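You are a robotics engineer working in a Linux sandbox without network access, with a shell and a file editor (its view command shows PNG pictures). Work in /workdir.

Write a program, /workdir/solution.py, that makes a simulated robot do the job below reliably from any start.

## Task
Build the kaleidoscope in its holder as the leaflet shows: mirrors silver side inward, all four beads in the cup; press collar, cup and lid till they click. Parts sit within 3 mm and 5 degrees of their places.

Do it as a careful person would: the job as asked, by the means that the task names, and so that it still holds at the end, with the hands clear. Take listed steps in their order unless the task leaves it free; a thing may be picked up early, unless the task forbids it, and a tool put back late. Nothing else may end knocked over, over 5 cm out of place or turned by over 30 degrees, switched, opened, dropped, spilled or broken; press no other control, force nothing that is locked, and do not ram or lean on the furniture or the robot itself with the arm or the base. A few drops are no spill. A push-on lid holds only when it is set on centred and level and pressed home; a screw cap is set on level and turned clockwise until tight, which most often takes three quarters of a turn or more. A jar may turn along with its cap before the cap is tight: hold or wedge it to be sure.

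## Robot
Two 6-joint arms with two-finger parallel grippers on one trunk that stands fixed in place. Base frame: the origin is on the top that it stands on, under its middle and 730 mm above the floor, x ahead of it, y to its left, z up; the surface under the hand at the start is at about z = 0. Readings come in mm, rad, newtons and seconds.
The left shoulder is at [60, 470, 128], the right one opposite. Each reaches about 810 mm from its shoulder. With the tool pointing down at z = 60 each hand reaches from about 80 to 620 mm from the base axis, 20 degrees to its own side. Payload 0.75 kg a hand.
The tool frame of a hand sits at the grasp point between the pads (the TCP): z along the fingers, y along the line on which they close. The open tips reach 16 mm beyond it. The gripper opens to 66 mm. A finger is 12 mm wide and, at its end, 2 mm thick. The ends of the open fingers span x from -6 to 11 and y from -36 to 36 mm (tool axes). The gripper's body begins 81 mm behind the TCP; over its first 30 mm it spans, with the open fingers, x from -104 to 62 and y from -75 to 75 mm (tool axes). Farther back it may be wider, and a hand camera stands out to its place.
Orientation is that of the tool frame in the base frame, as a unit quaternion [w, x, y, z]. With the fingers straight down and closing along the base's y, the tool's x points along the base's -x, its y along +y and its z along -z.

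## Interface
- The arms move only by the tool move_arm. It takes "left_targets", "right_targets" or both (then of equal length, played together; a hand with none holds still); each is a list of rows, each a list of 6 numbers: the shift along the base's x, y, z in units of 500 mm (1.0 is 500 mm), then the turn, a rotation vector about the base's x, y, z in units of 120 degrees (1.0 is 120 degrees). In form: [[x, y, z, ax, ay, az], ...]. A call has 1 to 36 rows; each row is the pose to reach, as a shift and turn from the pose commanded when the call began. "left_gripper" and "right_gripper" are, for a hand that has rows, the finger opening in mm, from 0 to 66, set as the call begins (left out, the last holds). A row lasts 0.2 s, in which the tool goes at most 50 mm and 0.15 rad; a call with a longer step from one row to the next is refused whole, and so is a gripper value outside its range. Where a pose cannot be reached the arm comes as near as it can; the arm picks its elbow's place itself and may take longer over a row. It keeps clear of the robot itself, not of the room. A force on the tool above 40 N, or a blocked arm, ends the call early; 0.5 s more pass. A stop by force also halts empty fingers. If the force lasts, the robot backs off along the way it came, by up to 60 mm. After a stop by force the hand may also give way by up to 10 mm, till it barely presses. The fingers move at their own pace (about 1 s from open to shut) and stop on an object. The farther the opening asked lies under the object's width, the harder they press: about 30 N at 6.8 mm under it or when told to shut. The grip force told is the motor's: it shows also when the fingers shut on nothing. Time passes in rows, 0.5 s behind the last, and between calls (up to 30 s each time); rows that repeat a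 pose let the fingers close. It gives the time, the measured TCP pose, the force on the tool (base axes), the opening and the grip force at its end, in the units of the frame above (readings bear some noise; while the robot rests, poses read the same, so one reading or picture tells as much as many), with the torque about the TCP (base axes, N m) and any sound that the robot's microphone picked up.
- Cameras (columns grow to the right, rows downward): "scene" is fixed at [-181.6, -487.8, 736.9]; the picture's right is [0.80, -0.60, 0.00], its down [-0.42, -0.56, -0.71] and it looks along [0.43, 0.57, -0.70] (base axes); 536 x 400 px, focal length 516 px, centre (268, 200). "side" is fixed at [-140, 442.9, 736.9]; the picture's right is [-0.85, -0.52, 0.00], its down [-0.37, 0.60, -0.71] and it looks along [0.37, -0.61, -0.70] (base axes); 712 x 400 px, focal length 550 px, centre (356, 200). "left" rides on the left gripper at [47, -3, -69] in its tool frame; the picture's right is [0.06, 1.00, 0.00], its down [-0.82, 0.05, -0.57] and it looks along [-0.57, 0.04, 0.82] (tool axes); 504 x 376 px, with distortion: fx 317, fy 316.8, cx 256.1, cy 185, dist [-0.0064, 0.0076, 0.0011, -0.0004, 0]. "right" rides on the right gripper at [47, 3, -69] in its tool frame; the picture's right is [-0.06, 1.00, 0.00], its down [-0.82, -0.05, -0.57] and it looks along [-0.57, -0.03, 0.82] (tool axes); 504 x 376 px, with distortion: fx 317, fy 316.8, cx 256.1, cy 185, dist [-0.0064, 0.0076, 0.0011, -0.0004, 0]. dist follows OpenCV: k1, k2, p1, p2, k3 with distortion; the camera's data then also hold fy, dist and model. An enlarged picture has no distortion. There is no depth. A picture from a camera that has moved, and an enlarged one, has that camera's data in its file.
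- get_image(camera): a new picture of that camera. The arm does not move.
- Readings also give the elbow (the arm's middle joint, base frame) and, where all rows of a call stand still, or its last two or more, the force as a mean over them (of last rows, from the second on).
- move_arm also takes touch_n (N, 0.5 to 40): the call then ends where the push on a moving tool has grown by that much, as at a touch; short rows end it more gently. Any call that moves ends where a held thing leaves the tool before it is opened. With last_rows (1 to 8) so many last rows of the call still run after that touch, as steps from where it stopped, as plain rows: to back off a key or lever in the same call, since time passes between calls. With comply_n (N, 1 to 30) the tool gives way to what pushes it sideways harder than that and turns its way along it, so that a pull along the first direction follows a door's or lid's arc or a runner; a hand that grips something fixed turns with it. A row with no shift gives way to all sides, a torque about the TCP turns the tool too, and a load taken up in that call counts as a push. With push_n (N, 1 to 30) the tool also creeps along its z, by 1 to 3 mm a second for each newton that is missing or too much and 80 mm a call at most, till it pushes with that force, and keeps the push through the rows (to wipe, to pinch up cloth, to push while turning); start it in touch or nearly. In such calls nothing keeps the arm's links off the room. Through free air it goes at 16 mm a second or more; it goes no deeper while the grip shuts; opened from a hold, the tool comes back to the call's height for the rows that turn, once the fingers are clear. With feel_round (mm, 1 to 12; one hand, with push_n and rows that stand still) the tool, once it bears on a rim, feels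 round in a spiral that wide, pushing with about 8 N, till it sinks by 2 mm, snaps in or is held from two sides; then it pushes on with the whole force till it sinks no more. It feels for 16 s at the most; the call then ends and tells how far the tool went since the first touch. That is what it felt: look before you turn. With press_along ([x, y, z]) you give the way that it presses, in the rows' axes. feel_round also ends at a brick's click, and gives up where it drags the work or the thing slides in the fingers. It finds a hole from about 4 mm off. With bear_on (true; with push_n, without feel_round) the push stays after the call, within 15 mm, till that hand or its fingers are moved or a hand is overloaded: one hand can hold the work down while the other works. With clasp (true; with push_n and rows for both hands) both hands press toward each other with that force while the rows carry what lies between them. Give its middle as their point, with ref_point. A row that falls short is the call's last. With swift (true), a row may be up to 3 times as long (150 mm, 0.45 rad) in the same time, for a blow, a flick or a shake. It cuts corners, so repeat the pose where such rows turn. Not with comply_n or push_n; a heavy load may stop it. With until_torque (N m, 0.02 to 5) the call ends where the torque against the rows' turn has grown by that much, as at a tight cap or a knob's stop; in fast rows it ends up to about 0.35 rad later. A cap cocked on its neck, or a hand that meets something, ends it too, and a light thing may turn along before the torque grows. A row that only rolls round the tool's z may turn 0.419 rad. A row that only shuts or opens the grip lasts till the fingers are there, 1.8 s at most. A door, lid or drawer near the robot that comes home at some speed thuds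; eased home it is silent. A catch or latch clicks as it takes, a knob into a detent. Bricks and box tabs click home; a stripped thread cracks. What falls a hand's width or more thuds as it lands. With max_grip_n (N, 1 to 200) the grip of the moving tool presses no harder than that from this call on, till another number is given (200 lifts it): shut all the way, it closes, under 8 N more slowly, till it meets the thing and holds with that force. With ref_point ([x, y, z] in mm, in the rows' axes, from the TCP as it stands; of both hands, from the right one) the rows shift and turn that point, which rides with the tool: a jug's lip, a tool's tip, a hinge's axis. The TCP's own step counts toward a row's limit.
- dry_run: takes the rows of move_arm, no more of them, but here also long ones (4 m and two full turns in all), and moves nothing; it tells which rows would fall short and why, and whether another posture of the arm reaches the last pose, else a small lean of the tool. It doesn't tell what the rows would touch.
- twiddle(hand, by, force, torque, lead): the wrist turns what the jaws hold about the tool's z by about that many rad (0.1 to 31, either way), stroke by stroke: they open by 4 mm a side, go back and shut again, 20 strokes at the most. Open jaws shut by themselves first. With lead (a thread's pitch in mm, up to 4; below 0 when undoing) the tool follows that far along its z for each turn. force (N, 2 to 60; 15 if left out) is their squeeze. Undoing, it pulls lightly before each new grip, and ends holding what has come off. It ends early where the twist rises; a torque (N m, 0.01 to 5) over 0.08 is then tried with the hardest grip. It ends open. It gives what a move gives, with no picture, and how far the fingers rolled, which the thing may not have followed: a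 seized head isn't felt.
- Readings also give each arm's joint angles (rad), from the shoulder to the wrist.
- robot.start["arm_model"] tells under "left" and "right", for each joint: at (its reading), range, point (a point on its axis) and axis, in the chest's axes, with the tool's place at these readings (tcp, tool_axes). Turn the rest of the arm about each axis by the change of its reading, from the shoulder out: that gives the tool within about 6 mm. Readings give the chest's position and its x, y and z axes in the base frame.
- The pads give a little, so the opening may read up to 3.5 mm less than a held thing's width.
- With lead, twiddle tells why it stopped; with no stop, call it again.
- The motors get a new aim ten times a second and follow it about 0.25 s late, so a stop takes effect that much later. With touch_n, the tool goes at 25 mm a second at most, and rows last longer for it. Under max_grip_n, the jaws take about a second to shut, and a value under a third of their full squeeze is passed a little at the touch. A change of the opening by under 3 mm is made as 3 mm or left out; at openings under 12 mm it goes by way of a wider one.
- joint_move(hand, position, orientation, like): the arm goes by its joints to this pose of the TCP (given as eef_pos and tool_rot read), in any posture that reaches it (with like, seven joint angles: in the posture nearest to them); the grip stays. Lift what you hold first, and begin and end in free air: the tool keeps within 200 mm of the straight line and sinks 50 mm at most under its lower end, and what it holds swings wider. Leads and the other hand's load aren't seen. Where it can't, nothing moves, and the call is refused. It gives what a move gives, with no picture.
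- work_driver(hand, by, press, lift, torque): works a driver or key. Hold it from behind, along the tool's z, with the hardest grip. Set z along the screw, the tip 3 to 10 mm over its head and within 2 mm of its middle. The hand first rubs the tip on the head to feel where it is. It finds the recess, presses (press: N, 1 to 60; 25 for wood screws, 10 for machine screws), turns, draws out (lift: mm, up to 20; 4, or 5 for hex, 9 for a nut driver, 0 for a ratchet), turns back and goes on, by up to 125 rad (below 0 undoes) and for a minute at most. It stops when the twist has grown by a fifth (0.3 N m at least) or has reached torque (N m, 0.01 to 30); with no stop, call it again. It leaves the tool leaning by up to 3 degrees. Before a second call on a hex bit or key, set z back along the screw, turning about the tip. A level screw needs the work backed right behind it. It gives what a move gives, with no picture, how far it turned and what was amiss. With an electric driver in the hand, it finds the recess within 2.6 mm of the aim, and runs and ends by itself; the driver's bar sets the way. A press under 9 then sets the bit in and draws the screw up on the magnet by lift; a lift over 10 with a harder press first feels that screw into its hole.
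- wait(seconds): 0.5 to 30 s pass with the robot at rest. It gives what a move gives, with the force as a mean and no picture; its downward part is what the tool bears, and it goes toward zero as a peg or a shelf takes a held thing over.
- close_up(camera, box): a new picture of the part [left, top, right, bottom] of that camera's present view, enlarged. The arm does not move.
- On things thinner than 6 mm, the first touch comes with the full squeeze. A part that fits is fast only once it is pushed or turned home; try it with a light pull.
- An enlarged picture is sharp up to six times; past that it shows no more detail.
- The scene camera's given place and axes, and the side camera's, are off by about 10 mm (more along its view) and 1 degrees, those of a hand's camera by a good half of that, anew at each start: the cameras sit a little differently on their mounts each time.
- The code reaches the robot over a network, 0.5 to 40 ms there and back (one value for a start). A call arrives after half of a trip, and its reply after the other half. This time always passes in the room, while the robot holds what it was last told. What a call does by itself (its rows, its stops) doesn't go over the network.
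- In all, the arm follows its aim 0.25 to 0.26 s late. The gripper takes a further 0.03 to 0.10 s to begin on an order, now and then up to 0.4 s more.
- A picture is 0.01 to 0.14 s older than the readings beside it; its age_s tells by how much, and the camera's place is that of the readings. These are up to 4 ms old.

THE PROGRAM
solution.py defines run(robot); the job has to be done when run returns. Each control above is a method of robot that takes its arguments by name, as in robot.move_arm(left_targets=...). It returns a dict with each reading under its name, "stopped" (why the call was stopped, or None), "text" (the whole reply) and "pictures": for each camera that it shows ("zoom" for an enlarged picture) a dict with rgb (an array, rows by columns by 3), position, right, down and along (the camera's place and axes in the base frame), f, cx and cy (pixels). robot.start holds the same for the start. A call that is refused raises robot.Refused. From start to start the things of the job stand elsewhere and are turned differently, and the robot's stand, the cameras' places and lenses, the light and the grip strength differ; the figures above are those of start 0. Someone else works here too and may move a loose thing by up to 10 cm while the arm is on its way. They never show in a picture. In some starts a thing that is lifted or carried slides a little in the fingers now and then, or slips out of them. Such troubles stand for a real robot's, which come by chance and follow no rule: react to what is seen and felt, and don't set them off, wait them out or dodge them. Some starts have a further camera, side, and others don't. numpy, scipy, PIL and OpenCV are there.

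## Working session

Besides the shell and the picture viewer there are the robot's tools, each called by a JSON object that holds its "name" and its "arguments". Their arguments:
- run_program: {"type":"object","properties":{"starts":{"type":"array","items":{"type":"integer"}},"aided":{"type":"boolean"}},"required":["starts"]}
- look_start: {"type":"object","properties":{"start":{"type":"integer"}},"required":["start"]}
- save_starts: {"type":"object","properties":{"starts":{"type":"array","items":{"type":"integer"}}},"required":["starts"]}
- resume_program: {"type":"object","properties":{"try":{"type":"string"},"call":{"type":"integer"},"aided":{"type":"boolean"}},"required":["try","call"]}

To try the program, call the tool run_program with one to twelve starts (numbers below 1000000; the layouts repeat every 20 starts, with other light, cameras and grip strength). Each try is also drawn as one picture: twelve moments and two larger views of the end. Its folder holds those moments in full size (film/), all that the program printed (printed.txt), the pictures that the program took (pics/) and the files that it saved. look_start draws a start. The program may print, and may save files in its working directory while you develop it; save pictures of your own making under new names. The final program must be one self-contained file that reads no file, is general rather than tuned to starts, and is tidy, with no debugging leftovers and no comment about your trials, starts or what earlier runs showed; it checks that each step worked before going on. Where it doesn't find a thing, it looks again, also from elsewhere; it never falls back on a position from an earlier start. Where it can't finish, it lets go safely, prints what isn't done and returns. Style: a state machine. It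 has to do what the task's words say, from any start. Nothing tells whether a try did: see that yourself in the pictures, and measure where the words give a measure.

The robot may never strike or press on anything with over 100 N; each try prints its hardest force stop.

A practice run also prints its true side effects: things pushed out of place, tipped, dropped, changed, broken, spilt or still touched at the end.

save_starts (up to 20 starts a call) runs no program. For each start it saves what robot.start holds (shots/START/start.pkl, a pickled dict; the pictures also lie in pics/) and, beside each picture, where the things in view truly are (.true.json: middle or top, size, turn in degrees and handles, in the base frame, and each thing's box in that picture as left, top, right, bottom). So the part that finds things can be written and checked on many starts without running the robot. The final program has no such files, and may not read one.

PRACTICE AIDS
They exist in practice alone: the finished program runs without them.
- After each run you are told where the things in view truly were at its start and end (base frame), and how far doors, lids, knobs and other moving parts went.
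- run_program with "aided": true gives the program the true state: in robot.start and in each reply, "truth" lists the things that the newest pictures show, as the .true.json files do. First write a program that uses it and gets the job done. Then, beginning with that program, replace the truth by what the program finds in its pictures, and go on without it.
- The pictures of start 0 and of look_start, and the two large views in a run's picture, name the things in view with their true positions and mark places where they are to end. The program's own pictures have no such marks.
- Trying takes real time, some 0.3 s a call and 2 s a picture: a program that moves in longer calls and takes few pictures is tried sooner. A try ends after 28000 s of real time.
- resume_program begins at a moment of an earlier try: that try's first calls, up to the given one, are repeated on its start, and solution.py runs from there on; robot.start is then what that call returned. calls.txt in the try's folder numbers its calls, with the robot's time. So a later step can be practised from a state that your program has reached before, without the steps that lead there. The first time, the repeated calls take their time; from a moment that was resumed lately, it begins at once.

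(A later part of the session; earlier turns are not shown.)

```bash
cd /workdir && cat src/e_parts.py src/f_plan.py
```

```text
# ---------------------------------------------------------------- the parts
# A part's axes: the origin is in the middle of its foot and z is up; a mirror's silver side faces -x.

Kind = namedtuple("Kind", "name radius height edges contrast rings")
MIRROR_LOW, MIRROR_HIGH = np.array([-1.2, -15.1, 0.0]), np.array([1.2, 15.1, 102.0])


def seen_through(edges, eye, radius, z):
    """The samples that a round opening at height z does not hide."""
    share = (z - edges.point[:, 2]) / (eye[2] - edges.point[:, 2])
    passing = edges.point + share[:, None] * (eye - edges.point)
    return pick(edges, (share <= 0) | (np.hypot(passing[:, 0], passing[:, 1]) < radius))


def can_edges(radius, low, high, eye, colour=ANY):
    top = ring(radius, high)
    return join([cylinder_outline(radius, low, high, eye, colour), pick(top, faces_eye(top, eye))])


def collar_edges(eye):
    inner = join([ring(26.8, 36), ring(21.5, 26), ring(21.5, 10)])
    return join([can_edges(28.65, 0, 36, eye, BLUER), seen_through(seen_through(inner, eye, 26.9, 36), eye, 21.4, 25.9)])


def cup_edges(eye):
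    return join([can_edges(25.1, 0.8, 29, eye), ring(22.05, 30), ring(22.05, 3.9)])


def lid_edges(eye):
    return join([can_edges(28.65, 0, 11, eye), ring(25.5, 9)])


def mirror_edges(eye):
    """The outline of the blue back and sides, and that of the silver face unless it is seen at a graze."""
    edges = box_outline(MIRROR_LOW, MIRROR_HIGH, eye, -BLUER, blank=-X)
    if -eye[0] > 0.25 * np.linalg.norm(eye):
        edges = join([edges, box_outline(MIRROR_LOW, MIRROR_HIGH * (-1, 1, 1), eye, ANY)])
    return edges


COLLAR = Kind("collar", 28.65, 36.0, collar_edges, 4.0, [(28.0, 36), (21.5, 26)])
CUP = Kind("cup", 25.1, 30.0, cup_edges, 2.0, [(23.6, 29.5), (22.5, 3)])
LID = Kind("lid", 28.65, 12.0, lid_edges, 2.0, [(28.4, 10)])
MIRROR = Kind("mirror", 15.1, 102.0, mirror_edges, 4.0, [])
BEAD = Kind("bead", 8.2, 15.0, None, 0.0, [])

# Least and greatest log ratios of red to green, then of blue to green.
BEAD_COLOURS = {"red": (0.68, 9, -0.72, 0.1), "green": (-9, 0.02, -9, -0.55),
                "orange": (0.58, 1.2, -9, -0.78), "purple": (0.25, 9, 0.22, 9)}
# The way that log colour changes from the ground to a bead.
BEAD_TINTS = {"red": (1, -0.5, -0.5), "green": (-0.3, 0.8, -0.5), "orange": (0.75, -0.1, -0.65), "purple": (0.2, -0.8, 0.6)}


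def off_board(spots):
    """How far outside the board's rim spots lie (below zero on the board), and which way is out."""
    middle, half = (BOARD_HIGH + BOARD_LOW)[:2] / 2, (BOARD_HIGH - BOARD_LOW)[:2] / 2
    local = spots[..., :2] - middle
    beyond = np.abs(local) - half
    outside = beyond.max(-1, keepdims=True) > 0
    way = unit(np.where(outside, beyond.clip(0), beyond == beyond.max(-1, keepdims=True)) * np.sign(local))
    return np.where(outside[..., 0], np.linalg.norm(beyond.clip(0), axis=-1), beyond.max(-1)), way


def resting(radius, spots):
    """Feet and axes of a round part at these spots: on the board, on the table, or leaning between them."""
    out, way = off_board(spots)
    slant = np.maximum(radius + out, BOARD_TOP + 5)
    for _ in range(3):
        slant = np.maximum(radius + out / np.sqrt(1 - (BOARD_TOP / slant) ** 2), BOARD_TOP + 5)
    sine = BOARD_TOP / slant
    upright = np.broadcast_to(Z, (len(out), 3))
    cases = [(out < 2, BOARD_TOP + 0 * out, upright), (out > radius - 2, 0 * out, upright),
             ((out > -5) & (slant < 2 * radius), radius * sine, np.c_[way * sine[:, None], np.sqrt(1 - sine ** 2)])]
    return (np.concatenate([np.c_[spots[:, :2], z][fits] for fits, z, _ in cases]),
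            np.concatenate([axes[fits] for fits, _, axes in cases]))


def edge_grain(view, blur):
    """The way that edges run around each pixel, weak or strong, as the cosine and sine of twice its angle."""
    right, down = slope_maps(view, 0.9)
    scale = 1 / (np.sum(right ** 2 + down ** 2, 2) + 0.015 ** 2)
    grain = np.dstack([np.sum(right ** 2 - down ** 2, 2) * scale, 2 * np.sum(right * down, 2) * scale])
    return cv2.GaussianBlur(grain, (0, 0), blur)


def ring_scores(kind, views, feet, axes, count=18):
    """How well the views show the part's rings, all the way round, at each of these places."""
    first = unit(np.cross(axes, X))
    angles = np.arange(count)[:, None] * 2 * np.pi / count
    out = np.cos(angles) * first[:, None] + np.sin(angles) * np.cross(axes, first)[:, None]
    total, seen = np.zeros((2, len(feet), len(kind.rings), count))
    for view in views:
        near = np.linalg.norm(view.project(feet) - (view.cx, view.cy), axis=1) < 0.7 * view.width
        if not near.any():
            continue
        grain = edge_grain(view, 1.3 * max(1.0, view.f / np.median(np.linalg.norm(feet[near] - view.pose[:3, 3], axis=1))))
        for k, (radius, z) in enumerate(kind.rings):
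            pixels = view.project((feet + z * axes)[near, None] + radius * out[near])
            u, v = np.moveaxis(unit(np.roll(pixels, 1, 1) - np.roll(pixels, -1, 1)), -1, 0)
            found, shown = sample(grain, pixels), view.sees(pixels)
            total[near, k] += (found[..., 0] * (v * v - u * u) - found[..., 1] * 2 * u * v) * shown
            seen[near, k] += shown
    scores = np.sort((total / (seen + 0.5)).reshape(len(feet), -1), 1)
    return scores[:, scores.shape[1] // 9:scores.shape[1] * 2 // 3].mean(1)


def best_apart(spots, scores, apart, count):
    """Indices of the best spots that lie at least that far apart."""
    scores, out = scores.copy(), []
    while len(out) < count and scores.max(initial=0) > 0:
        out.append(scores.argmax())
        scores[np.linalg.norm(spots[:, :2] - spots[out[-1], :2], axis=1) < apart] = 0
    return out


def hooked(kind, middle):
    """Feet and axes of a part that leans over a corner of the board, with its middle near this spot."""
    corner = np.where(middle[:2] > (BOARD_LOW + BOARD_HIGH)[:2] / 2, BOARD_HIGH[:2], BOARD_LOW[:2])
    if np.linalg.norm(middle[:2] - corner) > kind.radius + 6:
        return np.zeros((2, 0, 3))
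    turns = np.arctan2(*np.sign(corner)[::-1]) + np.arange(-60, 61, 12) * DEG
    axes = np.array([np.sin(lean) * way + np.cos(lean) * Z for lean in np.arange(12, 29, 4) * DEG for way in heading(turns)])
    spots = grid(middle[:2] - 4.5, middle[:2] + 4.6, 1.5)
    feet = [np.c_[spots - axis[:2] * kind.height / 2, np.full(len(spots), kind.radius * np.hypot(*axis[:2]))] for axis in axes]
    return np.concatenate(feet), np.repeat(axes, len(spots), 0)


def fit_round(kind, views, middle):
    """The pose of a collar, cup or lid that rests near this spot, and how well it fits; no pose where it is not."""
    reach = 3.0 * max(1.0, views[-1].f / views[-1].pose[2, 3])
    feet, axes = resting(kind.radius, grid(middle[:2] - 12, middle[:2] + 12.1, 1.0))
    level = axes[:, 2] == 1
    best = (None, 0.0)
    for feet, axes, lean in ((feet[level], axes[level], 0.2), (feet[~level], axes[~level], 1.5), (*hooked(kind, middle), 2.5)):
        scores = ring_scores(kind, views, feet, axes) if len(feet) else np.zeros(0)
        for k in best_apart(feet, scores, 2.5, 3):
            fit = fit_pose(kind.edges, views, pose(feet[k], swing(Z, axes[k])), weights((3, 3, lean / 2), lean * DEG),
                           (reach, 2), kind.contrast)
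            worth = fit.share - 0.01 * lean
            if fit.found >= 70 and worth > max(best[1], 0.48):
                best = (fit.pose, worth)
    return best


def find_round(kind, views, allowed):
    """The pose of a collar, cup or lid anywhere on the table where its middle is allowed, or None."""
    feet, axes = resting(kind.radius, grid(AREA_LOW, AREA_HIGH, 3.0))
    middles = feet + axes * kind.height / 2
    feet, axes, middles = (column[allowed(middles)] for column in (feet, axes, middles))
    scores = ring_scores(kind, views, feet, axes)
    fits = [fit_round(kind, views, middles[k]) for k in best_apart(middles, scores, 10, 3)]
    return max(fits, key=lambda fit: fit[1], default=[None])[0]


def colour_blobs(view, colour):
    """Rays to the middles of the patches of a bead's colour, and their radii as angles."""
    logs = np.log(cv2.GaussianBlur(view.rgb, (0, 0), 1.0) + 4)
    red, blue, limits = logs[..., 0] - logs[..., 1], logs[..., 2] - logs[..., 1], BEAD_COLOURS[colour]
    mask = (red > limits[0]) & (red < limits[1]) & (blue > limits[2]) & (blue < limits[3]) & (logs.max(2) > 3.3)
    mask = cv2.morphologyEx(mask.astype(np.uint8), cv2.MORPH_CLOSE, np.ones((3, 3), np.uint8))
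    hulls = [cv2.moments(cv2.convexHull(c)) for c in cv2.findContours(mask, cv2.RETR_EXTERNAL, cv2.CHAIN_APPROX_SIMPLE)[0]]
    blobs = np.array([(m["m10"] / m["m00"], m["m01"] / m["m00"], m["m00"]) for m in hulls if m["m00"] > 20]).reshape(-1, 3)
    rays = view.rays(blobs[:, :2])
    return rays, (np.sqrt(blobs[:, 2] / np.pi) + 0.7) / view.f * (rays @ view.pose[:3, 2]) ** 1.5


def find_bead(colour, views, levels, allowed):
    """The pose of the bead that the views agree on, with its foot at one of the levels, or None."""
    def in_sight(foot, view):
        middle = foot + Z * BEAD.height / 2
        return view.sees(view.project(middle)) and not behind_kit(middle[None], view.pose[:3, 3])[0]

    sightings = []
    for view in views:
        for ray, size in zip(*colour_blobs(view, colour)):
            for level in levels:
                distance = (level + BEAD.height / 2 - view.pose[2, 3]) / min(ray[2], -1e-3)
                foot, ratio = view.pose[:3, 3] + distance * ray - Z * BEAD.height / 2, size * distance / BEAD.radius
                if 0.6 < ratio < 1.4 and allowed(foot) and in_sight(foot, view):
                    sightings.append((foot, np.exp(-0.5 * ((ratio - 1) / 0.2) ** 2)))
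    best, best_score = None, 0.25
    for foot, _ in sightings:
        near = [(spot, worth) for spot, worth in sightings if np.linalg.norm(spot - foot) < 5]
        shown = sum(in_sight(foot, view) for view in views)
        score = sum(worth for _, worth in near) / (max(shown, len(near)) + 1.2)
        if score > best_score:
            best, best_score = pose(np.average([s for s, _ in near], 0, [w ** 3 for _, w in near])), score
    return best


def track_bead(colour, view, foot):
    """The pose of a bead that lies within a few mm of this spot, or None; found by its outline, as its top may glare."""
    feet = foot + np.pad(grid((-6, -6), (6.1, 6.1), 0.5), ((0, 0), (0, 1)))
    out = heading(np.arange(0, 360, 15) * DEG) @ swing(Z, view.pose[:3, 3] - foot).T
    tint = log_colour(cv2.GaussianBlur(view.rgb, (0, 0), 0.8)) @ unit(BEAD_TINTS[colour]).astype(np.float32)
    inner, outer = (view.project(feet[:, None] + Z * BEAD.height / 2 + radius * out) for radius in (6.9, 9.9))
    shown = view.sees(inner) & view.sees(outer)
    scores = np.sum((sample(tint, inner) - sample(tint, outer)).clip(-0.1, 0.5) * shown, 1) / (shown.sum(1) + 2)
    return pose(feet[scores > 0.85 * scores.max()].mean(0)) if scores.max() > 0.19 else None


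def on_table(foot):
    """Whether a bead's foot at this height agrees with what lies under it."""
    out = off_board(foot)[0]
    inside = np.all(foot[:2] > AREA_LOW) and np.all(foot[:2] < AREA_HIGH)
    return inside and (out < 2 if foot[2] > BOARD_TOP / 2 else out > BEAD.radius - 4)


def among_kit(kind, place):
    """The edge model of a part at about this place, less what the kit hides."""
    def model(eye):
        edges = kind.edges(eye)
        return pick(edges, ~behind_kit(carry(place, edges.point), carry(place, eye)))

    return model


def fit_mirror(views, place):
    """The pose of a mirror that stands in a stand or a slot at about this place, or None."""
    prior = weights((0.5, 0.7, 0.3), np.array([0.5, 1, 2]) * DEG)
    fit = fit_pose(among_kit(MIRROR, place), views, place, prior, (10, 4), MIRROR.contrast)
    return fit.pose if fit.found > 15 and fit.share > 0.4 else None


def fit_held(kind, views, held):
    """The pose in tip axes of a part between the fingers, or None; the views are in tip axes too."""
    def attempt(guess, shift, turn, reaches):
        prior = moved_weights(weights((shift, 1, shift), np.array([1.5, turn, 1.5]) * DEG), held[:3, 3])
        return fit_pose(kind.edges, views, guess, prior, reaches, kind.contrast, held)

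    best = attempt(held, 0.8, 2, (8, 3))
    turns = range(-6, 7, 3) if kind is MIRROR else range(-14, 15, 7)
    slid = max((attempt(pose((aside, 0, deeper), rot(Y * turn * DEG)) @ held, 4, 8, (14, 6, 3))
                for aside in (-4, 0, 4) for deeper in (-3, 2, 7) for turn in turns), key=lambda fit: fit.found)
    best = slid if slid.found > 1.04 * best.found + 1 else best
    return best.pose if best.found > 40 and best.share > 0.45 else None


def hide(view, kind, place):
    """Masks a part in a view."""
    if kind is MIRROR:
        points = box_points(MIRROR_LOW - 1, MIRROR_HIGH + 1, 200)
    else:
        points = np.r_[ring(kind.radius + 1.5, -1).point, ring(kind.radius + 1.5, kind.height + 1).point]
    cv2.fillPoly(view.free, [cv2.convexHull(view.project(carry(place, points)).round().astype(np.int32))], 0)


# ---------------------------------------------------------------- choosing a grasp

DOWN = np.diag([-1.0, 1.0, -1.0])
PLANNED_BEND, LEAST_BEND = 0.6, 0.45
FAR_LOOK, NEAR_LOOK = 60, 14
Room = namedtuple("Room", "trunk leaflet")
Grasp = namedtuple("Grasp", "arm pick put opening over deepest")


class Part:
    """A thing to build in: where it lies now, if that is known, and where it is to sit."""

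    def __init__(self, name, kind, seat, place=None, colour=None):
        self.name, self.kind, self.seat, self.place, self.colour = name, kind, seat, place, colour
        self.built = self.clicked = self.pushed = False
        self.tries = self.misses = 0
        self.failed = []

    def top(self):
        return self.place[2, 3] + self.kind.height

    def middle(self):
        return carry(self.place, Z * self.kind.height / 2)


def box_points(low, high, step):
    spans = [np.linspace(a, b, int((b - a) / step) + 2) for a, b in zip(low, high)]
    return np.unique(np.stack(np.meshgrid(*spans), -1).reshape(-1, 3), axis=0)


# The rail, the two cameras and the wrist, in tip axes.
BODY_POINTS = np.concatenate([box_points((-32, -76, -127), (32, 76, -97), 12), box_points((-108, -26, -140), (-32, 26, -97), 13),
                              box_points((28, -24, -127), (62, 24, -80), 12), box_points((-45, -45, -230), (45, 45, -150), 30)])


def finger_points(opening):
    corners = np.array([finger_corners(opening, side, back, back)[[0, 4]]
                        for side in (-1, 1) for back in (0, 5, 10, 17, 25, 35, 47, 60, 75, 90)])
    front, rear = corners[:, 0], corners[:, 1]
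    rear = np.c_[np.maximum(rear[:, 0], -30), rear[:, 1:]]
    return np.concatenate([front, rear, np.c_[front[:, 0], rear[:, 1:]], np.c_[rear[:, 0], front[:, 1:]],
                           np.c_[(front[:, 0] + rear[:, 0]) / 2, front[:, 1:]]])


def from_prism(aside, above):
    """The distance from an upright prism, given the distances beside and above it; below zero inside."""
    return np.hypot(aside.clip(0), above.clip(0)) + np.maximum(aside, above).clip(None, 0)


def from_post(points, place, radius, top):
    local = carry(inv(place), points)
    return from_prism(np.hypot(local[:, 0], local[:, 1]) - radius, local[:, 2] - top)


def from_block(points, place, half):
    beyond = np.abs(carry(inv(place), points)) - half
    return from_prism(from_prism(beyond[:, 0], beyond[:, 1]), beyond[:, 2])


def from_board(points, steep=1):
    return from_prism(off_board(points)[0], steep * (points[:, 2] - BOARD_TOP))


def from_leaflet(points, leaflet):
    right, up, before = carry(inv(leaflet), points).T
    return from_prism(np.maximum(np.abs(right) - LEAFLET_HALF_WIDTH, up - LEAFLET_LENGTH), before)


def clearance(tip, opening, parts, room):
    """How near the hand comes to the kit, the table, the leaflet, the trunk and these parts."""
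    fingers, body = carry(tip, finger_points(opening)), carry(tip, BODY_POINTS)
    points = np.r_[fingers, body]
    gaps = [from_post(points, np.eye(4), TUBE_RADIUS, TUBE_TOP), from_post(points, np.eye(4), HOLDER_RADIUS, HOLDER_TOP),
            from_post(points, room.trunk, 50, 60), from_post(points, room.trunk, 25, 400), from_leaflet(points, room.leaflet) - 3,
            body[:, 2] - 5, from_board(body) - 5, from_board(fingers, steep=10)]
    gaps += [from_block(points, pose(stand), STAND_HIGH) for stand in STANDS]
    for part in (part for part in parts if part.place is not None):
        if part.kind is MIRROR:
            gaps.append(from_block(points, part.place, MIRROR_HIGH + 4 * X))
        else:
            gaps.append(from_post(points, part.place, part.kind.radius, part.kind.height))
    return min(distances.min() for distances in gaps)


# For each kind: the height of the fingertips over its foot, and the opening before the grasp.
GRIPS = {"mirror": (85.0, 16.0), "collar": (17.0, 66.0), "cup": (15.0, 62.0), "lid": (2.5, 66.0), "bead": (3.0, 26.0)}


def holds(kind):
    """Poses of the fingertips in a part's axes, each with its pitch about the line on which they close."""
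    height = GRIPS[kind.name][0]
    if kind is MIRROR:
        return [(pose(height * Z, rot(Z * side * np.pi / 2) @ DOWN), 0.0) for side in (-1, 1)]
    return [(pose((height + 4) * Z, rot(Z * yaw) @ rot(Y * pitch) @ DOWN) @ pose((4 - 4 * abs(np.sin(pitch))) * Z), pitch)
            for yaw in np.arange(0, 360, 10) * DEG for pitch in np.arange(-36, 37, 6) * DEG]


def drawn_back(part, pick, rise):
    """A grasp's pose with the fingertips that far over the part's top; farther out it keeps the part in view."""
    depth = part.kind.height - GRIPS[part.kind.name][0]
    return shifted(pick, part.place[:3, 2] * (depth + min(rise, NEAR_LOOK)) - pick[:3, 2] * max(0, rise - NEAR_LOOK))


def choose_put(arm, part, hold, height, least_bend):
    """The easiest pose of the fingertips that sets the part on its seat from that height, or None."""
    choices = []
    for turn in [0.0] if part.kind is MIRROR else np.arange(0, 360, 15) * DEG:
        put = part.seat @ pose(rotation=rot(Z * turn)) @ hold
        joints = arm.posture_for(pose((*put[:2, 3], height), put[:3, :3]), least_bend)
        if joints is not None and arm.posture_for(put) is not None:
            choices.append((0.3 * abs(joints[5]) + 2 * abs(np.sin(joints[5])) + 3 * abs(joints[3]) - 2 * min(joints[2], 1.1), put))
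    return min(choices, key=lambda choice: choice[0], default=(0, None))[1]


def grasps(part, others, room, arms, height, least_bend):
    """The grasps that an arm can make and carry to the seat at that height, those with most room and least lean first.

    Grasps like those that have failed on this part come later.
    """
    opening, up = GRIPS[part.kind.name][1], part.place[:3, 2]
    ranked = []
    for hold, pitch in holds(part.kind):
        pick = part.place @ hold
        lean = angle_between(pick[:3, 2], -Z)
        way = pick, drawn_back(part, pick, NEAR_LOOK), drawn_back(part, pick, FAR_LOOK)
        spare = min(clearance(tip, opening, others, room) for tip in way) if lean < 40 * DEG else -99
        worth = min(spare, 7) + 0.15 * min(spare, 16) - 2 * lean - 5 * abs(pitch)
        for failed in part.failed:
            worth -= 3 * np.exp(-np.sum((gap(pick, failed) / np.repeat([15, 0.6], 3)) ** 2))
        for arm in arms if spare > -2 else ():
            reach = np.linalg.norm(carry(arm.true.base(), arm.chain.points[0]) - pick[:3, 3])
            ranked.append((worth - 0.01 * reach, arm, hold, pick))
    for _, arm, hold, pick in sorted(ranked, key=lambda item: -item[0]):
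        spots = (*drawn_back(part, pick, FAR_LOOK)[:2, 3], height), pick[:3, 3] - 4 * up
        postures = [arm.posture_for(pose(spot, pick[:3, :3]), least_bend) for spot in spots]
        if all(joints is not None and abs(joints[5]) < 2.75 for joints in postures):
            put = choose_put(arm, part, hold, height, least_bend)
            if put is not None:
                yield Grasp(arm, pick, put, opening, *postures)
```

```bash
cd /workdir && cat src/g_job.py src/h_run.py dev/trace.py
```

```text
# ---------------------------------------------------------------- the job

SLOT_OFFSET, MIRROR_SEAT, COLLAR_SEAT, CUP_SEAT, LID_SEAT = 11.8, 16.0, 94.0, 120.0, 141.0
CUP_FLOOR, CUP_RIM, BEAD_CIRCLE = CUP_SEAT + 3.9, CUP_SEAT + CUP.height, 12.6
MOUTHS = {"mirror": TUBE_TOP, "collar": TUBE_TOP, "cup": COLLAR_SEAT + COLLAR.height, "bead": CUP_RIM, "lid": CUP_RIM}
PUSH_OPENINGS = {"collar": 44, "cup": 35, "lid": 0}
MOST_TRIES, MOST_MISHAPS = 12, 15

# Views of the left arm, mirrored for the right: the spot looked at, distance, yaw and slant in degrees.
SURVEY = [((-10, 50), 330, -90, 22), ((30, 110), 330, -150, 20), ((-10, 170), 300, -80, 8),
          ((-60, 120), 330, -20, 15), ((-20, 130), 320, 45, 22)]
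# Places of the fingertips for a look at the top of the tube, in tip axes.
CHECK_SPOTS = [(12, 0, -40), (-5, 30, -40), (35, -20, -40)]
WATCHED = 150 * Z


class Unfinished(Exception):
    pass


def bead_spot(beads):
    """Where to let a bead go: by the cup's wall, clear of those in it and leaving room for more."""
    spots = BEAD_CIRCLE * heading(np.arange(0, 360, 10) * DEG)
    room = np.min([np.linalg.norm((spots - bead[:3, 3])[:, :2], axis=1) for bead in beads] + [np.full(len(spots), 99)], 0)
    return pose(spots[np.abs(room - 18.5).argmin()] + CUP_FLOOR * Z)


def in_cup(foot):
    return foot[2] > TUBE_TOP and np.hypot(*foot[:2]) < 18


def park_pose(arm):
    return arm.true.base() @ pose((270, 390 * arm.side, 230), DOWN)


def watch_pose(arm, seat):
    """A pose from which the hand's camera sees both a face and an edge of a mirror over this seat."""
    bearings = arm.side * np.arange(50, 101, 10) * DEG
    bearing = max(bearings, key=lambda angle: abs(heading(angle) @ seat[:3, 0] * (heading(angle) @ seat[:3, 1])))
    turn = rot(Z * (bearing + np.pi)) @ rot(Y * -7 * DEG) @ DOWN
    return pose(WATCHED + 330 * heading(bearing) + 170 * Z - turn @ arm.mount[:3, 3], turn)


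class Job:
    """The state machine: each state does one step, checks it, and returns the state that follows."""

    def __init__(self, robot):
        self.robot = robot
        self.arms = [Arm(robot, hand) for hand in ("left", "right")]
        self.parts = [Part(f"mirror {k + 1}", MIRROR, pose(rotation=rot(Z * k * 120 * DEG)) @ pose((SLOT_OFFSET, 0, MIRROR_SEAT)),
                           pose(stand)) for k, stand in enumerate(STANDS)]
        self.parts += [Part("collar", COLLAR, pose(COLLAR_SEAT * Z)), Part("cup", CUP, pose(CUP_SEAT * Z))]
        self.parts += [Part(f"{colour} bead", BEAD, bead_spot([]), colour=colour) for colour in BEAD_COLOURS]
        self.parts += [Part("lid", LID, pose(LID_SEAT * Z))]
        self.arm, self.idle = self.arms
        self.room = self.part = self.grasp = self.held = None
        self.views, self.mishaps = [], 0

    def others(self):
        return [part for part in self.parts if part is not self.part]

    def count_try(self):
        self.part.tries += 1
        if self.part.tries > MOST_TRIES:
            raise Unfinished(f"the {self.part.name} could not be built in")

    # ---- getting about

    def top(self):
        """The height of the tallest thing on the table, with the present part taken as built in."""
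        seated = TUBE_TOP if self.part is None else self.part.seat[2, 3] + self.part.kind.height
        return max([seated] + [part.top() for part in self.parts if part.place is not None])

    def cruise(self, kind=None):
        return self.top() + (GRIPS["mirror"][0] + 18 if kind is MIRROR else 40)

    def lift_clear(self, arm, step=25):
        height = self.cruise(self.part.kind if self.held is not None and arm is self.arm else None)
        arm.rise_to(height, step)
        return height

    def travel(self, arm, target):
        """Goes up, across above everything, and down to the target."""
        if np.all(np.abs(gap(target, arm.tip())) < (8, 8, 8, 0.05, 0.05, 0.05)):
            return
        height = self.lift_clear(arm)
        joints = arm.posture_for(shifted(target, Z * max(0, height - target[2, 3])))
        if joints is None:
            raise Stopped("out of reach")
        arm.sweep_to(joints)
        if target[2, 3] < height:
            arm.line_to(target, step=20)

    def use(self, arm, station=park_pose):
        """Makes this the working arm, and sends the other to its station."""
        self.arm, self.idle = sorted(self.arms, key=lambda other: other is not arm)
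        self.travel(self.idle, station(self.idle))

    # ---- looking

    def look(self, arm, *close_up):
        view = arm.picture(*close_up)
        if self.held is not None:
            hide(view, self.part.kind, self.arm.tip() @ self.held)
        arm.learn_from(view, any(part.built for part in self.parts if part.kind is COLLAR))
        arm.place_view(view)
        return view

    def survey(self, look):
        """Views of the table from the working arm's side."""
        arm, views = self.arm, []
        for (x, y), distance, yaw, slant in SURVEY:
            turn = rot(Z * arm.side * yaw * DEG) @ rot(Y * (35 - slant) * DEG) @ DOWN
            camera = pose(rotation=turn) @ arm.mount
            target = pose((x, arm.side * y, BOARD_TOP) - camera[:3, 2] * distance - camera[:3, 3], turn)
            if arm.posture_for(target) is not None:
                self.travel(arm, target)
                views.append(look(arm))
        return views

    def find(self, part, views):
        """Looks for a loose part all over the table."""
        def vacant(middles):
            rounds = [other for other in self.parts if other.place is not None and other.kind in (COLLAR, LID, CUP)]
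            taken = [(np.zeros(3), HOLDER_RADIUS)] + [(other.middle(), other.kind.radius) for other in rounds if other is not part]
            gaps = [np.linalg.norm(middles[:, :2] - middle[:2], axis=1) - radius for middle, radius in taken]
            return np.min(gaps + [from_leaflet(middles, self.room.leaflet)], 0) > part.kind.radius - 10

        if part.kind is BEAD:
            return find_bead(part.colour, views, (0, BOARD_TOP), lambda foot: on_table(foot) and vacant(foot[None])[0])
        if part.kind is MIRROR:
            return fit_mirror(views, pose(STANDS[self.parts.index(part)]))
        return find_round(part.kind, views, vacant)

    def find_again(self, part, views):
        """Looks for a loose part close to where it was."""
        if part.kind is BEAD:
            return track_bead(part.colour, views[-1], part.place[:3, 3])
        if part.kind is MIRROR:
            return fit_mirror(views, part.place)
        fit = fit_pose(part.kind.edges, views, part.place, weights((3, 3, 0.3), 0.5 * DEG), (8, 2), part.kind.contrast)
        return fit.pose if fit.found >= 70 and fit.share > 0.65 else fit_round(part.kind, views, part.middle())[0]

    def find_held(self, watched):
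        """Finds how the part lies between the fingers. A mirror is seen edge on, so the idle hand looks too."""
        arm, kind = self.arm, self.part.kind
        views = [self.look(arm)]
        if kind is BEAD or (kind is MIRROR and not watched):
            return self.held
        if kind is MIRROR:
            views.append(self.look(self.idle, WATCHED, 170))
        views = [copy.copy(view) for view in views]
        for view in views:
            view.pose = inv(arm.tip()) @ (centred_on_tube(view) if kind is MIRROR else view.pose)
        held = fit_held(kind, views, self.held)
        return self.held if held is None else held

    def find_seated(self, part, view):
        """Looks for a part on its seat."""
        if part.kind is BEAD:
            return find_bead(part.colour, [view], (CUP_FLOOR, CUP_FLOOR + 10), in_cup)
        if part.kind is MIRROR:
            return fit_mirror([view, self.look(self.idle, TUBE_TOP * Z, 120)], part.seat)
        fit = fit_pose(part.kind.edges, [view], part.seat, weights(2, 2 * DEG), (10, 5, 3), part.kind.contrast)
        return fit.pose if fit.share > 0.45 else None

    def holding(self):
        """Whether the opening of the shut fingers fits the part."""
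        kind = self.part.kind
        return self.arm.opening > 0.5 if kind is MIRROR else abs(self.arm.opening + 1.5 - 2 * kind.radius) < 4

    # ---- where the hand has to be

    def over_part(self, rise):
        return drawn_back(self.part, self.grasp.pick, rise)

    def seated_tip(self, height):
        """The tip's pose with the part's foot at that height over its seat, turned as planned."""
        part = self.part
        now = self.grasp.put @ self.held
        turn = part.seat[:3, :3] if part.kind is MIRROR else swing(now[:3, 2], Z) @ now[:3, :3]
        aside = 0.9 * heading(2.4 * part.misses) if part.misses > 1 else 0
        return pose((*part.seat[:2, 3], height) + aside * np.ones(3), turn) @ inv(self.held)

    def foot_height(self):
        return carry(self.arm.tip(), self.held[:3, 3])[2]

    # ---- states

    def calibrate(self):
        """Finds the kit, and learns both arms' true poses from views of it."""
        for arm in self.arms:
            arm.sweep_to(arm.posture_for(park_pose(arm)))
            arm.anchor()
        scene = View(self.robot.get_image(camera="scene")["pictures"]["scene"])
        kit = search_kit(scene).pose
        scene.pose = inv(kit) @ scene.pose
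        for arm in self.arms:
            arm.true = TrueArm(arm.chain, inv(pose(kit[:3, 3] * (1, 1, 0), rot(Z * rotvec(kit[:3, :3])[2]))))
        for arm in self.arms[::-1]:
            self.use(arm)
            views = self.survey(Arm.picture)
            arm.mount = fit_mount(views, arm.opening, arm.mount)[0]
            for view in views:
                arm.place_view(view)
                arm.learn_from(view)
            for view in views:
                arm.place_view(view)
            if len(arm.true.seen) < 3:
                raise Unfinished(f"the {arm.hand} hand's camera does not find the kit")
            self.views += views
        self.room = Room(self.arm.true.base(), search_leaflet(scene).pose)
        return self.find_parts

    def find_parts(self):
        for kind in (COLLAR, LID, CUP, BEAD, MIRROR):
            for part in self.parts:
                if part.kind is kind and not part.built:
                    part.place = self.find(part, self.views)
        return self.check if self.part is not None and self.part.place is None else self.choose

    def look_around(self):
        """Takes new views of the whole table."""
        self.views = []
        for arm in (self.arm, self.idle):
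            self.use(arm)
            self.lift_clear(arm)
            arm.grip(66)
            self.views += self.survey(self.look)
        for part in self.parts:
            if not part.built:
                part.place = None
        return self.find_parts

    def choose(self):
        """Takes up the next part of the leaflet, and chooses the arm and the grasp for it."""
        self.part = part = next((part for part in self.parts if not part.built), None)
        if part is None:
            return self.finish
        self.count_try()
        if part.place is None:
            return self.look_around
        if part.kind is BEAD:
            part.seat = bead_spot([other.place for other in self.parts if other.kind is BEAD and other.built])
        station = (lambda idle: watch_pose(idle, part.seat)) if part.kind is MIRROR else park_pose
        choices = (grasps(part, self.others(), self.room, self.arms, self.cruise(part.kind), bend)
                   for bend in (PLANNED_BEND, LEAST_BEND))
        for self.grasp in itertools.chain.from_iterable(choices):
            arm, over = self.grasp.arm, self.grasp.over
            self.lift_clear(arm)
            self.use(arm, station)
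            if arm.may_follow(arm.sweep(arm.joints, over) + arm.sweep(over, self.grasp.deepest)):
                if part.kind is MIRROR:
                    self.look(self.idle)
                return self.approach
        return self.look_around

    def approach(self):
        """Comes down toward the part in two stages, and finds it anew at each."""
        arm, part = self.arm, self.part
        arm.grip(self.grasp.opening)
        self.travel(arm, self.over_part(FAR_LOOK))
        for rise in (FAR_LOOK, NEAR_LOOK):
            if rise < FAR_LOOK:
                arm.line_to(self.over_part(rise))
            place = self.find_again(part, [self.look(arm)])
            if place is None:
                part.failed.append(self.grasp.pick)
                return self.look_around
            hold = inv(part.place) @ self.grasp.pick
            turn = place[:3, :3] if part.kind is MIRROR else swing(part.place[:3, 2], place[:3, 2]) @ part.place[:3, :3]
            moved = np.linalg.norm(place[:3, 3] - part.place[:3, 3]) + 50 * angle_between(place[:3, 2], part.place[:3, 2])
            part.place = pose(place[:3, 3], turn)
            if moved > 8:
                return self.choose
            self.grasp = self.grasp._replace(pick=part.place @ hold)
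        return self.take

    def take(self):
        """Lowers the fingers round the part, shuts them and lifts it."""
        arm, part, pick = self.arm, self.part, self.grasp.pick
        way = -part.place[:3, 2]
        arm.line_to(self.over_part(5))
        arm.settle(pick, np.zeros(3), way, 0.8)
        arm.line_to(shifted(pick, -2 * way), step=6)
        arm.settle(pick, np.zeros(3), way, 0.8, rounds=4)
        for _ in range(3):
            short = (pick[:3, 3] - arm.tip()[:3, 3]) @ way
            if short > 1.2:
                arm.line_to(shifted(arm.tip(), short * way))
        if (pick[:3, 3] - arm.tip()[:3, 3]) @ way < 3.5:
            arm.grip(0)
            if self.holding():
                self.held, part.place = inv(arm.tip()) @ part.place, None
                self.held[1, 3] = 0
                arm.line_to(shifted(arm.tip(), -way * (35 if part.kind is MIRROR else 15)), step=8)
                return self.carry_over
            arm.grip(self.grasp.opening)
        part.failed.append(pick)
        arm.line_to(self.over_part(30))
        return self.choose

    def carry_over(self):
        """Lifts the part clear, sees how it is held, and carries it over the tube."""
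        arm, part = self.arm, self.part
        height = self.lift_clear(arm)
        self.held = self.find_held(watched=False)
        put = choose_put(arm, part, inv(self.held), height, LEAST_BEND)
        if put is not None:
            self.grasp = self.grasp._replace(put=put)
        self.travel(arm, self.seated_tip(max(MOUTHS[part.kind.name], MIRROR_SEAT + MIRROR.height) + 14))
        return self.aim

    def aim(self):
        """Lines the part up just over its mouth."""
        arm, mouth = self.arm, MOUTHS[self.part.kind.name]
        for height in (mouth + 8, mouth + 4):
            self.held = self.find_held(watched=True)
            if not self.holding():
                raise Stopped("the part is gone")
            if height > mouth + 4:
                arm.settle(self.seated_tip(height), self.held[:3, 3], Z, 1.0, rounds=5)
            arm.line_to(self.seated_tip(height), step=6)
            arm.settle(self.seated_tip(height), self.held[:3, 3], Z, 0.5, rounds=8)
        if self.part.kind is BEAD:
            arm.line_to(self.seated_tip(CUP_RIM - 2))
            return self.drop_in
        return self.insert

    def insert(self):
        """Lowers the part into its mouth; if it is held up on the way, lifts it to aim anew."""
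        arm, part = self.arm, self.part
        mouth = MOUTHS[part.kind.name]
        arm.clicked = False
        heights = [mouth - 7]
        if part.kind is MIRROR:
            heights += [65, max(MIRROR_SEAT + 1, TUBE_TOP + 8 - self.seated_tip(0)[2, 3])]
        for height in heights:
            arm.line_to(self.seated_tip(height), step=4 if height > 80 else 8)
            if self.foot_height() > height + (4 if height > 80 else 7):
                arm.rise_to(self.seated_tip(mouth + 14)[2, 3], step=8)
                part.misses += 1
                self.count_try()
                return self.aim
        return self.drop_in if part.kind is MIRROR else self.press

    def press(self):
        """Presses the part home while holding it."""
        self.arm.press_down(self.seated_tip(self.part.seat[2, 3] - 6)[2, 3])
        self.part.clicked = self.arm.clicked
        return self.release

    def drop_in(self):
        """Lets a mirror or a bead sink the last bit, with the fingertips clear of the rim."""
        arm, part = self.arm, self.part
        if part.kind is MIRROR:
            arm.rise_to(TUBE_TOP + 8, step=4)
        arm.grip(9 if part.kind is MIRROR else 22)
        self.held = None
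        return self.check

    def release(self):
        """Opens the hand, and dips it till the pressed part is seen to stay behind, as a rim may hook on a finger."""
        arm, part = self.arm, self.part
        seated, held = self.seated_tip(part.seat[2, 3]), self.held
        arm.grip(66)
        self.held = None
        for dip in (2, 4, 6, 6):
            arm.line_to(shifted(seated, -dip * Z), step=3)
            arm.line_to(shifted(seated, 6 * Z), step=3)
            view = self.look(arm)
            fits = [fit_pose(part.kind.edges, [view], shifted(arm.tip() @ held, side * arm.tip()[:3, 1] * (33 - part.kind.radius)),
                             weights(1, 2 * DEG), (8, 3), part.kind.contrast) for side in (-1, 1)]
            stays = fit_pose(part.kind.edges, [view], part.seat, weights(1, DEG), (8, 3), part.kind.contrast)
            TRACE_RELEASE(stays, fits)
            if stays.found > 0.9 * max(fit.found for fit in fits):
                break
        return self.check

    def overlooks(self, top):
        """Poses of an upright hand, the working one if it can, whose camera looks down into the stack."""
        for spot in CHECK_SPOTS:
            for arm, yaw in itertools.product((self.arm, self.idle), np.array([0, 45, -45, 90, -90, 180]) * DEG):
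                turn = rot(Z * yaw) @ swing(arm.tip()[:3, 2], -Z) @ arm.tip()[:3, :3]
                target = pose(top * Z + turn @ spot, turn)
                if arm.posture_for(target, PLANNED_BEND) is not None:
                    yield arm, target
                    break

    def check(self):
        """Sees that the part sits where it should; of beads, that all put in so far are in the cup."""
        part = self.part
        self.lift_clear(self.arm, step=10)
        unseen = [other for other in self.parts if other is part or (other.built and other.kind is part.kind is BEAD)]
        for arm, target in self.overlooks(self.top()):
            if arm is not self.arm:
                self.use(arm)
            self.travel(arm, target)
            arm.grip(66)
            view = self.look(arm)
            for other in list(unseen):
                place = self.find_seated(other, view)
                if place is not None:
                    other.place, other.built = place, True
                    unseen.remove(other)
            if not unseen:
                break
        for other in unseen:
            other.place, other.built = None, False
        if part.built and part.kind.name in PUSH_OPENINGS and not part.clicked:
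            return self.push_home
        return self.choose

    def push_home(self):
        """Presses a part that lies on its seat with the fingertips, till it clicks."""
        arm, part = self.arm, self.part
        self.count_try()
        target = pose((0, 0, part.top() + 5), arm.tip()[:3, :3])
        arm.grip(PUSH_OPENINGS[part.kind.name])
        arm.line_to(target, step=8)
        arm.settle(target, np.zeros(3), Z, 0.6)
        arm.clicked = False
        arm.line_to(shifted(target, -8 * Z), step=4)
        arm.press_down(part.seat[2, 3] + part.kind.height - 14)
        part.clicked = arm.clicked or part.pushed
        part.pushed = True
        arm.rise_to(self.top() + 14, step=8)
        return self.check

    def recover(self):
        """After a move that ended early: gets into free air, and sees whether the part is still held."""
        self.mishaps += 1
        if self.mishaps > MOST_MISHAPS:
            raise Unfinished("the arms were stopped too often")
        for arm in self.arms:
            arm.relax()
        if self.room is None:
            return self.calibrate
        if self.held is not None and self.holding():
            return self.carry_over
        self.held = None
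        if self.part is None or self.part.built:
            return self.choose
        if self.part.place is None:
            return self.check
        self.part.failed.append(self.grasp.pick)
        return self.choose

    def give_up(self):
        """Puts a part that is still held back where it was taken."""
        self.part, part = None, self.part
        if self.held is not None and self.grasp is not None:
            self.part = part
            self.travel(self.arm, shifted(self.grasp.pick, 40 * Z))
            self.arm.line_to(shifted(self.grasp.pick, Z), step=6)
            self.arm.grip(self.grasp.opening)
            self.held = None
        return self.finish

    def finish(self):
        for arm in (self.arm, self.idle):
            self.travel(arm, park_pose(arm))
        return None


def run(robot):
    job = Job(robot)
    state, ending = job.calibrate, False
    while state is not None:
        try:
            state = state()
        except (Stopped, robot.Refused):
            state = None if ending else job.recover
        except Unfinished as reason:
            print("Giving up:", reason)
            state, ending = job.give_up, True
    left = [part.name for part in job.parts if not part.built]
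    print("Not done: " + ", ".join(left) if left else "The kaleidoscope is built.")


# ================= dev tracing
import pickle, time, traceback
np.set_printoptions(precision=2,suppress=True,linewidth=200)
_F=open('log.txt','w'); VIEWS=[]; JOB=[None]; STOP_AFTER=globals().get('STOP_AFTER'); TRUTH=[None]; NOTES=[]
def L(*a): print(' '.join(' '.join(str(x).split()) for x in a),file=_F,flush=True)
def P6(p): return 'None' if p is None else f'{p[:3,3]} z{p[:2,2]/DEG} yaw {np.arctan2(p[1,0],p[0,0])/DEG:.1f}'
def wrap(owner,name,after):
    f=getattr(owner,name)
    def g(*a,**k):
        r=f(*a,**k); after(r,*a,**k); return r
    g.__name__=name
    setattr(owner,name,g)
N=[0]
def F(arm): return np.array(arm.reply.get(arm.hand+'_mean force',arm.reply[arm.hand+'_contact_force'])).round(0)
def _read(r,arm,reply):
    N[0]+=1
    if reply.get('heard') or reply.get('stopped'): L('. !',reply.get('heard'),reply.get('stopped'),'F',F(arm),'w',arm.opening)
    if reply.get('stopped'): NOTES.append(f"{JOB[0].now}:{JOB[0].part and JOB[0].part.name}:{reply['stopped'][:40]}")
wrap(Arm,'read',_read)
def _send(r,arm,places,hold=1,**o):
    if 'push_n' in o: L('. push',o['push_n'],'F',F(arm),'tip',P6(arm.tip()),'w',arm.opening)
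wrap(Arm,'send',_send)
wrap(Arm,'line_to',lambda r,arm,t,*a,**o:L('. line',t[:3,3].round(1),'err',gap(arm.tip(),t)[:3].round(1),(gap(arm.tip(),t)[3:]/DEG).round(1),'F',F(arm)))
FOLLOW=[]
_follow=Arm.follow
def follow(arm,postures):
    j0=arm.joints.copy(); lag=arm.lag.copy(); _follow(arm,postures)
    FOLLOW.append(dict(hand=arm.hand,state=JOB[0].now,j0=j0,path=np.array(postures),j1=arm.joints.copy(),cmd=arm.commanded_joints(),lag=lag,F=F(arm),slope=arm.true.forward(arm.joints)[1]))
Arm.follow=follow
_settle=Arm.settle
def settle(arm,t,p,w,tol,rounds=12):
    n=N[0]; e0=carry(arm.tip(),p)-carry(t,p); _settle(arm,t,p,w,tol,rounds)
    if N[0]>n: L('. settle',N[0]-n,e0.round(1),'->',(carry(arm.tip(),p)-carry(t,p)).round(1))
Arm.settle=settle
wrap(Arm,'grip',lambda r,arm,o,**k:L('. grip',o,'->',arm.opening,arm.reply[arm.hand+'_grasp_force']))
NAMES={'mirror':'mirror strip','collar':'tube collar','cup':'bead cup','lid':'frosted lid','bead':'faceted bead'}
class Spy:
    def __init__(s,r): s.r=r; s.start=r.start; s.Refused=r.Refused
    def __getattr__(s,n):
        f=getattr(s.r,n)
        def g(*a,**k):
            out=f(*a,**k)
            if n=='dry_run' and 'fall short' in out['text']: L('. dry',out['text'][:260])
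            if n in('get_image','close_up'): TRUTH[0]=out.get('truth')
            return out
        return g
def things(t): return (t.get('things',t) if isinstance(t,dict) else t) or []
ORIGIN=[None]
def TR(part,place=None):
    if not TRUTH[0] or ORIGIN[0] is None: return ''
    c=[(np.array(t['centre'])-ORIGIN[0],t) for t in things(TRUTH[0]) if t['name']==NAMES[part.kind.name]]
    if place is not None and c:
        m=carry(place,Z*part.kind.height/2); d,t=min(c,key=lambda x:np.linalg.norm(x[0]-m))
        return f"| true {d} yaw {t.get('yaw')} tilt {t.get('tilt')} est-true {(m-d).round(1)}"
    return '| true '+' '.join(f"{d} tilt {t.get('tilt')};" for d,t in c)
def TUBE():
    c=[t for t in things(TRUTH[0] or []) if t['name']=='kaleidoscope tube']
    return f"tube {np.array(c[0]['centre'])-ORIGIN[0]} {c[0]['yaw']} {c[0]['tilt']}" if c and ORIGIN[0] is not None else ''
_fh=fit_held
def fit_held(kind,views,held):
    r=_fh(kind,views,held)
    if r is None: L('. NOFIT'); NOTES.append('nofit:'+kind.name)
    elif np.abs(gap(r,held)[:3]).max()>3: NOTES.append(f'slid:{kind.name}{gap(r,held)[:3].round(0)}')
    return r
fit_held=fit_held
_learn=Arm.learn_from
def learn_from(arm,view,capped=False):
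    b=view.pose@inv(arm.mount); f=_learn(arm,view,capped); g=gap(view.pose@inv(arm.mount),b)
    j=JOB[0]; view.hand=arm.hand; view.capped=capped; view.mount=arm.mount; view.held=j.held; view.part=j.part and j.part.name; view.state=getattr(j,'now',''); view.truth=TRUTH[0]
    VIEWS.append(view); L(f'. learn v{len(VIEWS)-1}',f and (f.found,round(f.share,2)),g[:3].round(1),(g[3:]/DEG).round(1)); return f
Arm.learn_from=learn_from
def _held(r,j,watched): VIEWS[-1].found=r; VIEWS[-1].tip=j.arm.tip(); L('. held',P6(r),TR(j.part,None if r is None else j.arm.tip()@r))
wrap(Job,'find_held',_held)
def _again(r,j,p,vs): vs[-1].place=r; L('. again',p.name,P6(r),TR(p,r))
wrap(Job,'find_again',_again)
def _seated(r,j,p,v): v.place=r; L('. seated',p.name,P6(r),TR(p,r),TUBE())
wrap(Job,'find_seated',_seated)
wrap(Job,'find',lambda r,j,p,vs:L('. find',p.name,P6(r)))
def _state(name):
    f=getattr(Job,name)
    def g(j):
        j.now=name; L(f'{name} {j.part.name if j.part else ""} {j.arm.hand if j.arm else ""} t={j.arm.reply["clock"] if j.arm else 0:.0f} n={N[0]}')
        if name=='push_home': NOTES.append(f'{name}:{j.part.name}')
        if name in('look_around','recover'): NOTES.append(f'{name}:{j.part and j.part.name}')
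        r=f(j)
        if STOP_AFTER and STOP_AFTER(j,r): return None
        return r
    g.__name__=name; setattr(Job,name,g)
import inspect
for _n,_f in list(vars(Job).items()):
    if _n in 'calibrate find_parts look_around choose approach take carry_over aim insert press release drop_in check recover finish give_up push_home set_down look_closer'.split(): _state(_n)
_init=Job.__init__
def init(j,robot): JOB[0]=j; j.now=''; _init(j,robot)
Job.__init__=init
_run=run
def run(robot):
    t0=time.time(); tube=[t for t in things(robot.start.get('truth') or []) if t['name']=='kaleidoscope tube']
    if tube: ORIGIN[0]=np.array(tube[0]['centre'])*(1,1,0)
    else: ORIGIN[0]=np.array([183.,40,0])
    try: _run(Spy(robot))
    except Exception: print(traceback.format_exc()[-500:]); L(traceback.format_exc())
    j=JOB[0]
    print('built',sum(p.built for p in j.parts),''.join(str(p.tries) for p in j.parts),f'{time.time()-t0:.0f}s',' '.join(NOTES)[:300])
    log=[]
    for v in VIEWS: d=dict(v.__dict__); d['rgb']=v.rgb.round().astype(np.uint8); log.append(d)
    pickle.dump(dict(log=log,follow=FOLLOW,start=dict(robot.start),arms={a.hand:dict(mount=a.mount,terms=a.true.terms,stand=a.true.stand,seen=a.true.seen,rest=a.true.rest) for a in j.arms}),open('log.pkl','wb'))

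def TRACE_RELEASE(stays,fits):
    L('. free?',stays.found,P6(stays.pose),[(f.found,f.pose[:3,3].round(1)) for f in fits],TR(JOB[0].part,stays.pose))
    if stays.found<=0.9*max(f.found for f in fits): NOTES.append('cling:'+JOB[0].part.name)

def _stopped_init(e,*a):
    Exception.__init__(e,*a); L('. STOPPED',*a); NOTES.append('stop('+str(a[0])[:22]+')')
Stopped.__init__=_stopped_init
wrap(Arm,'may_follow',lambda r,arm,p:r or (L('. dry run refused',arm.hand,P6(JOB[0].grasp.pick)),NOTES.append('dry')))
```

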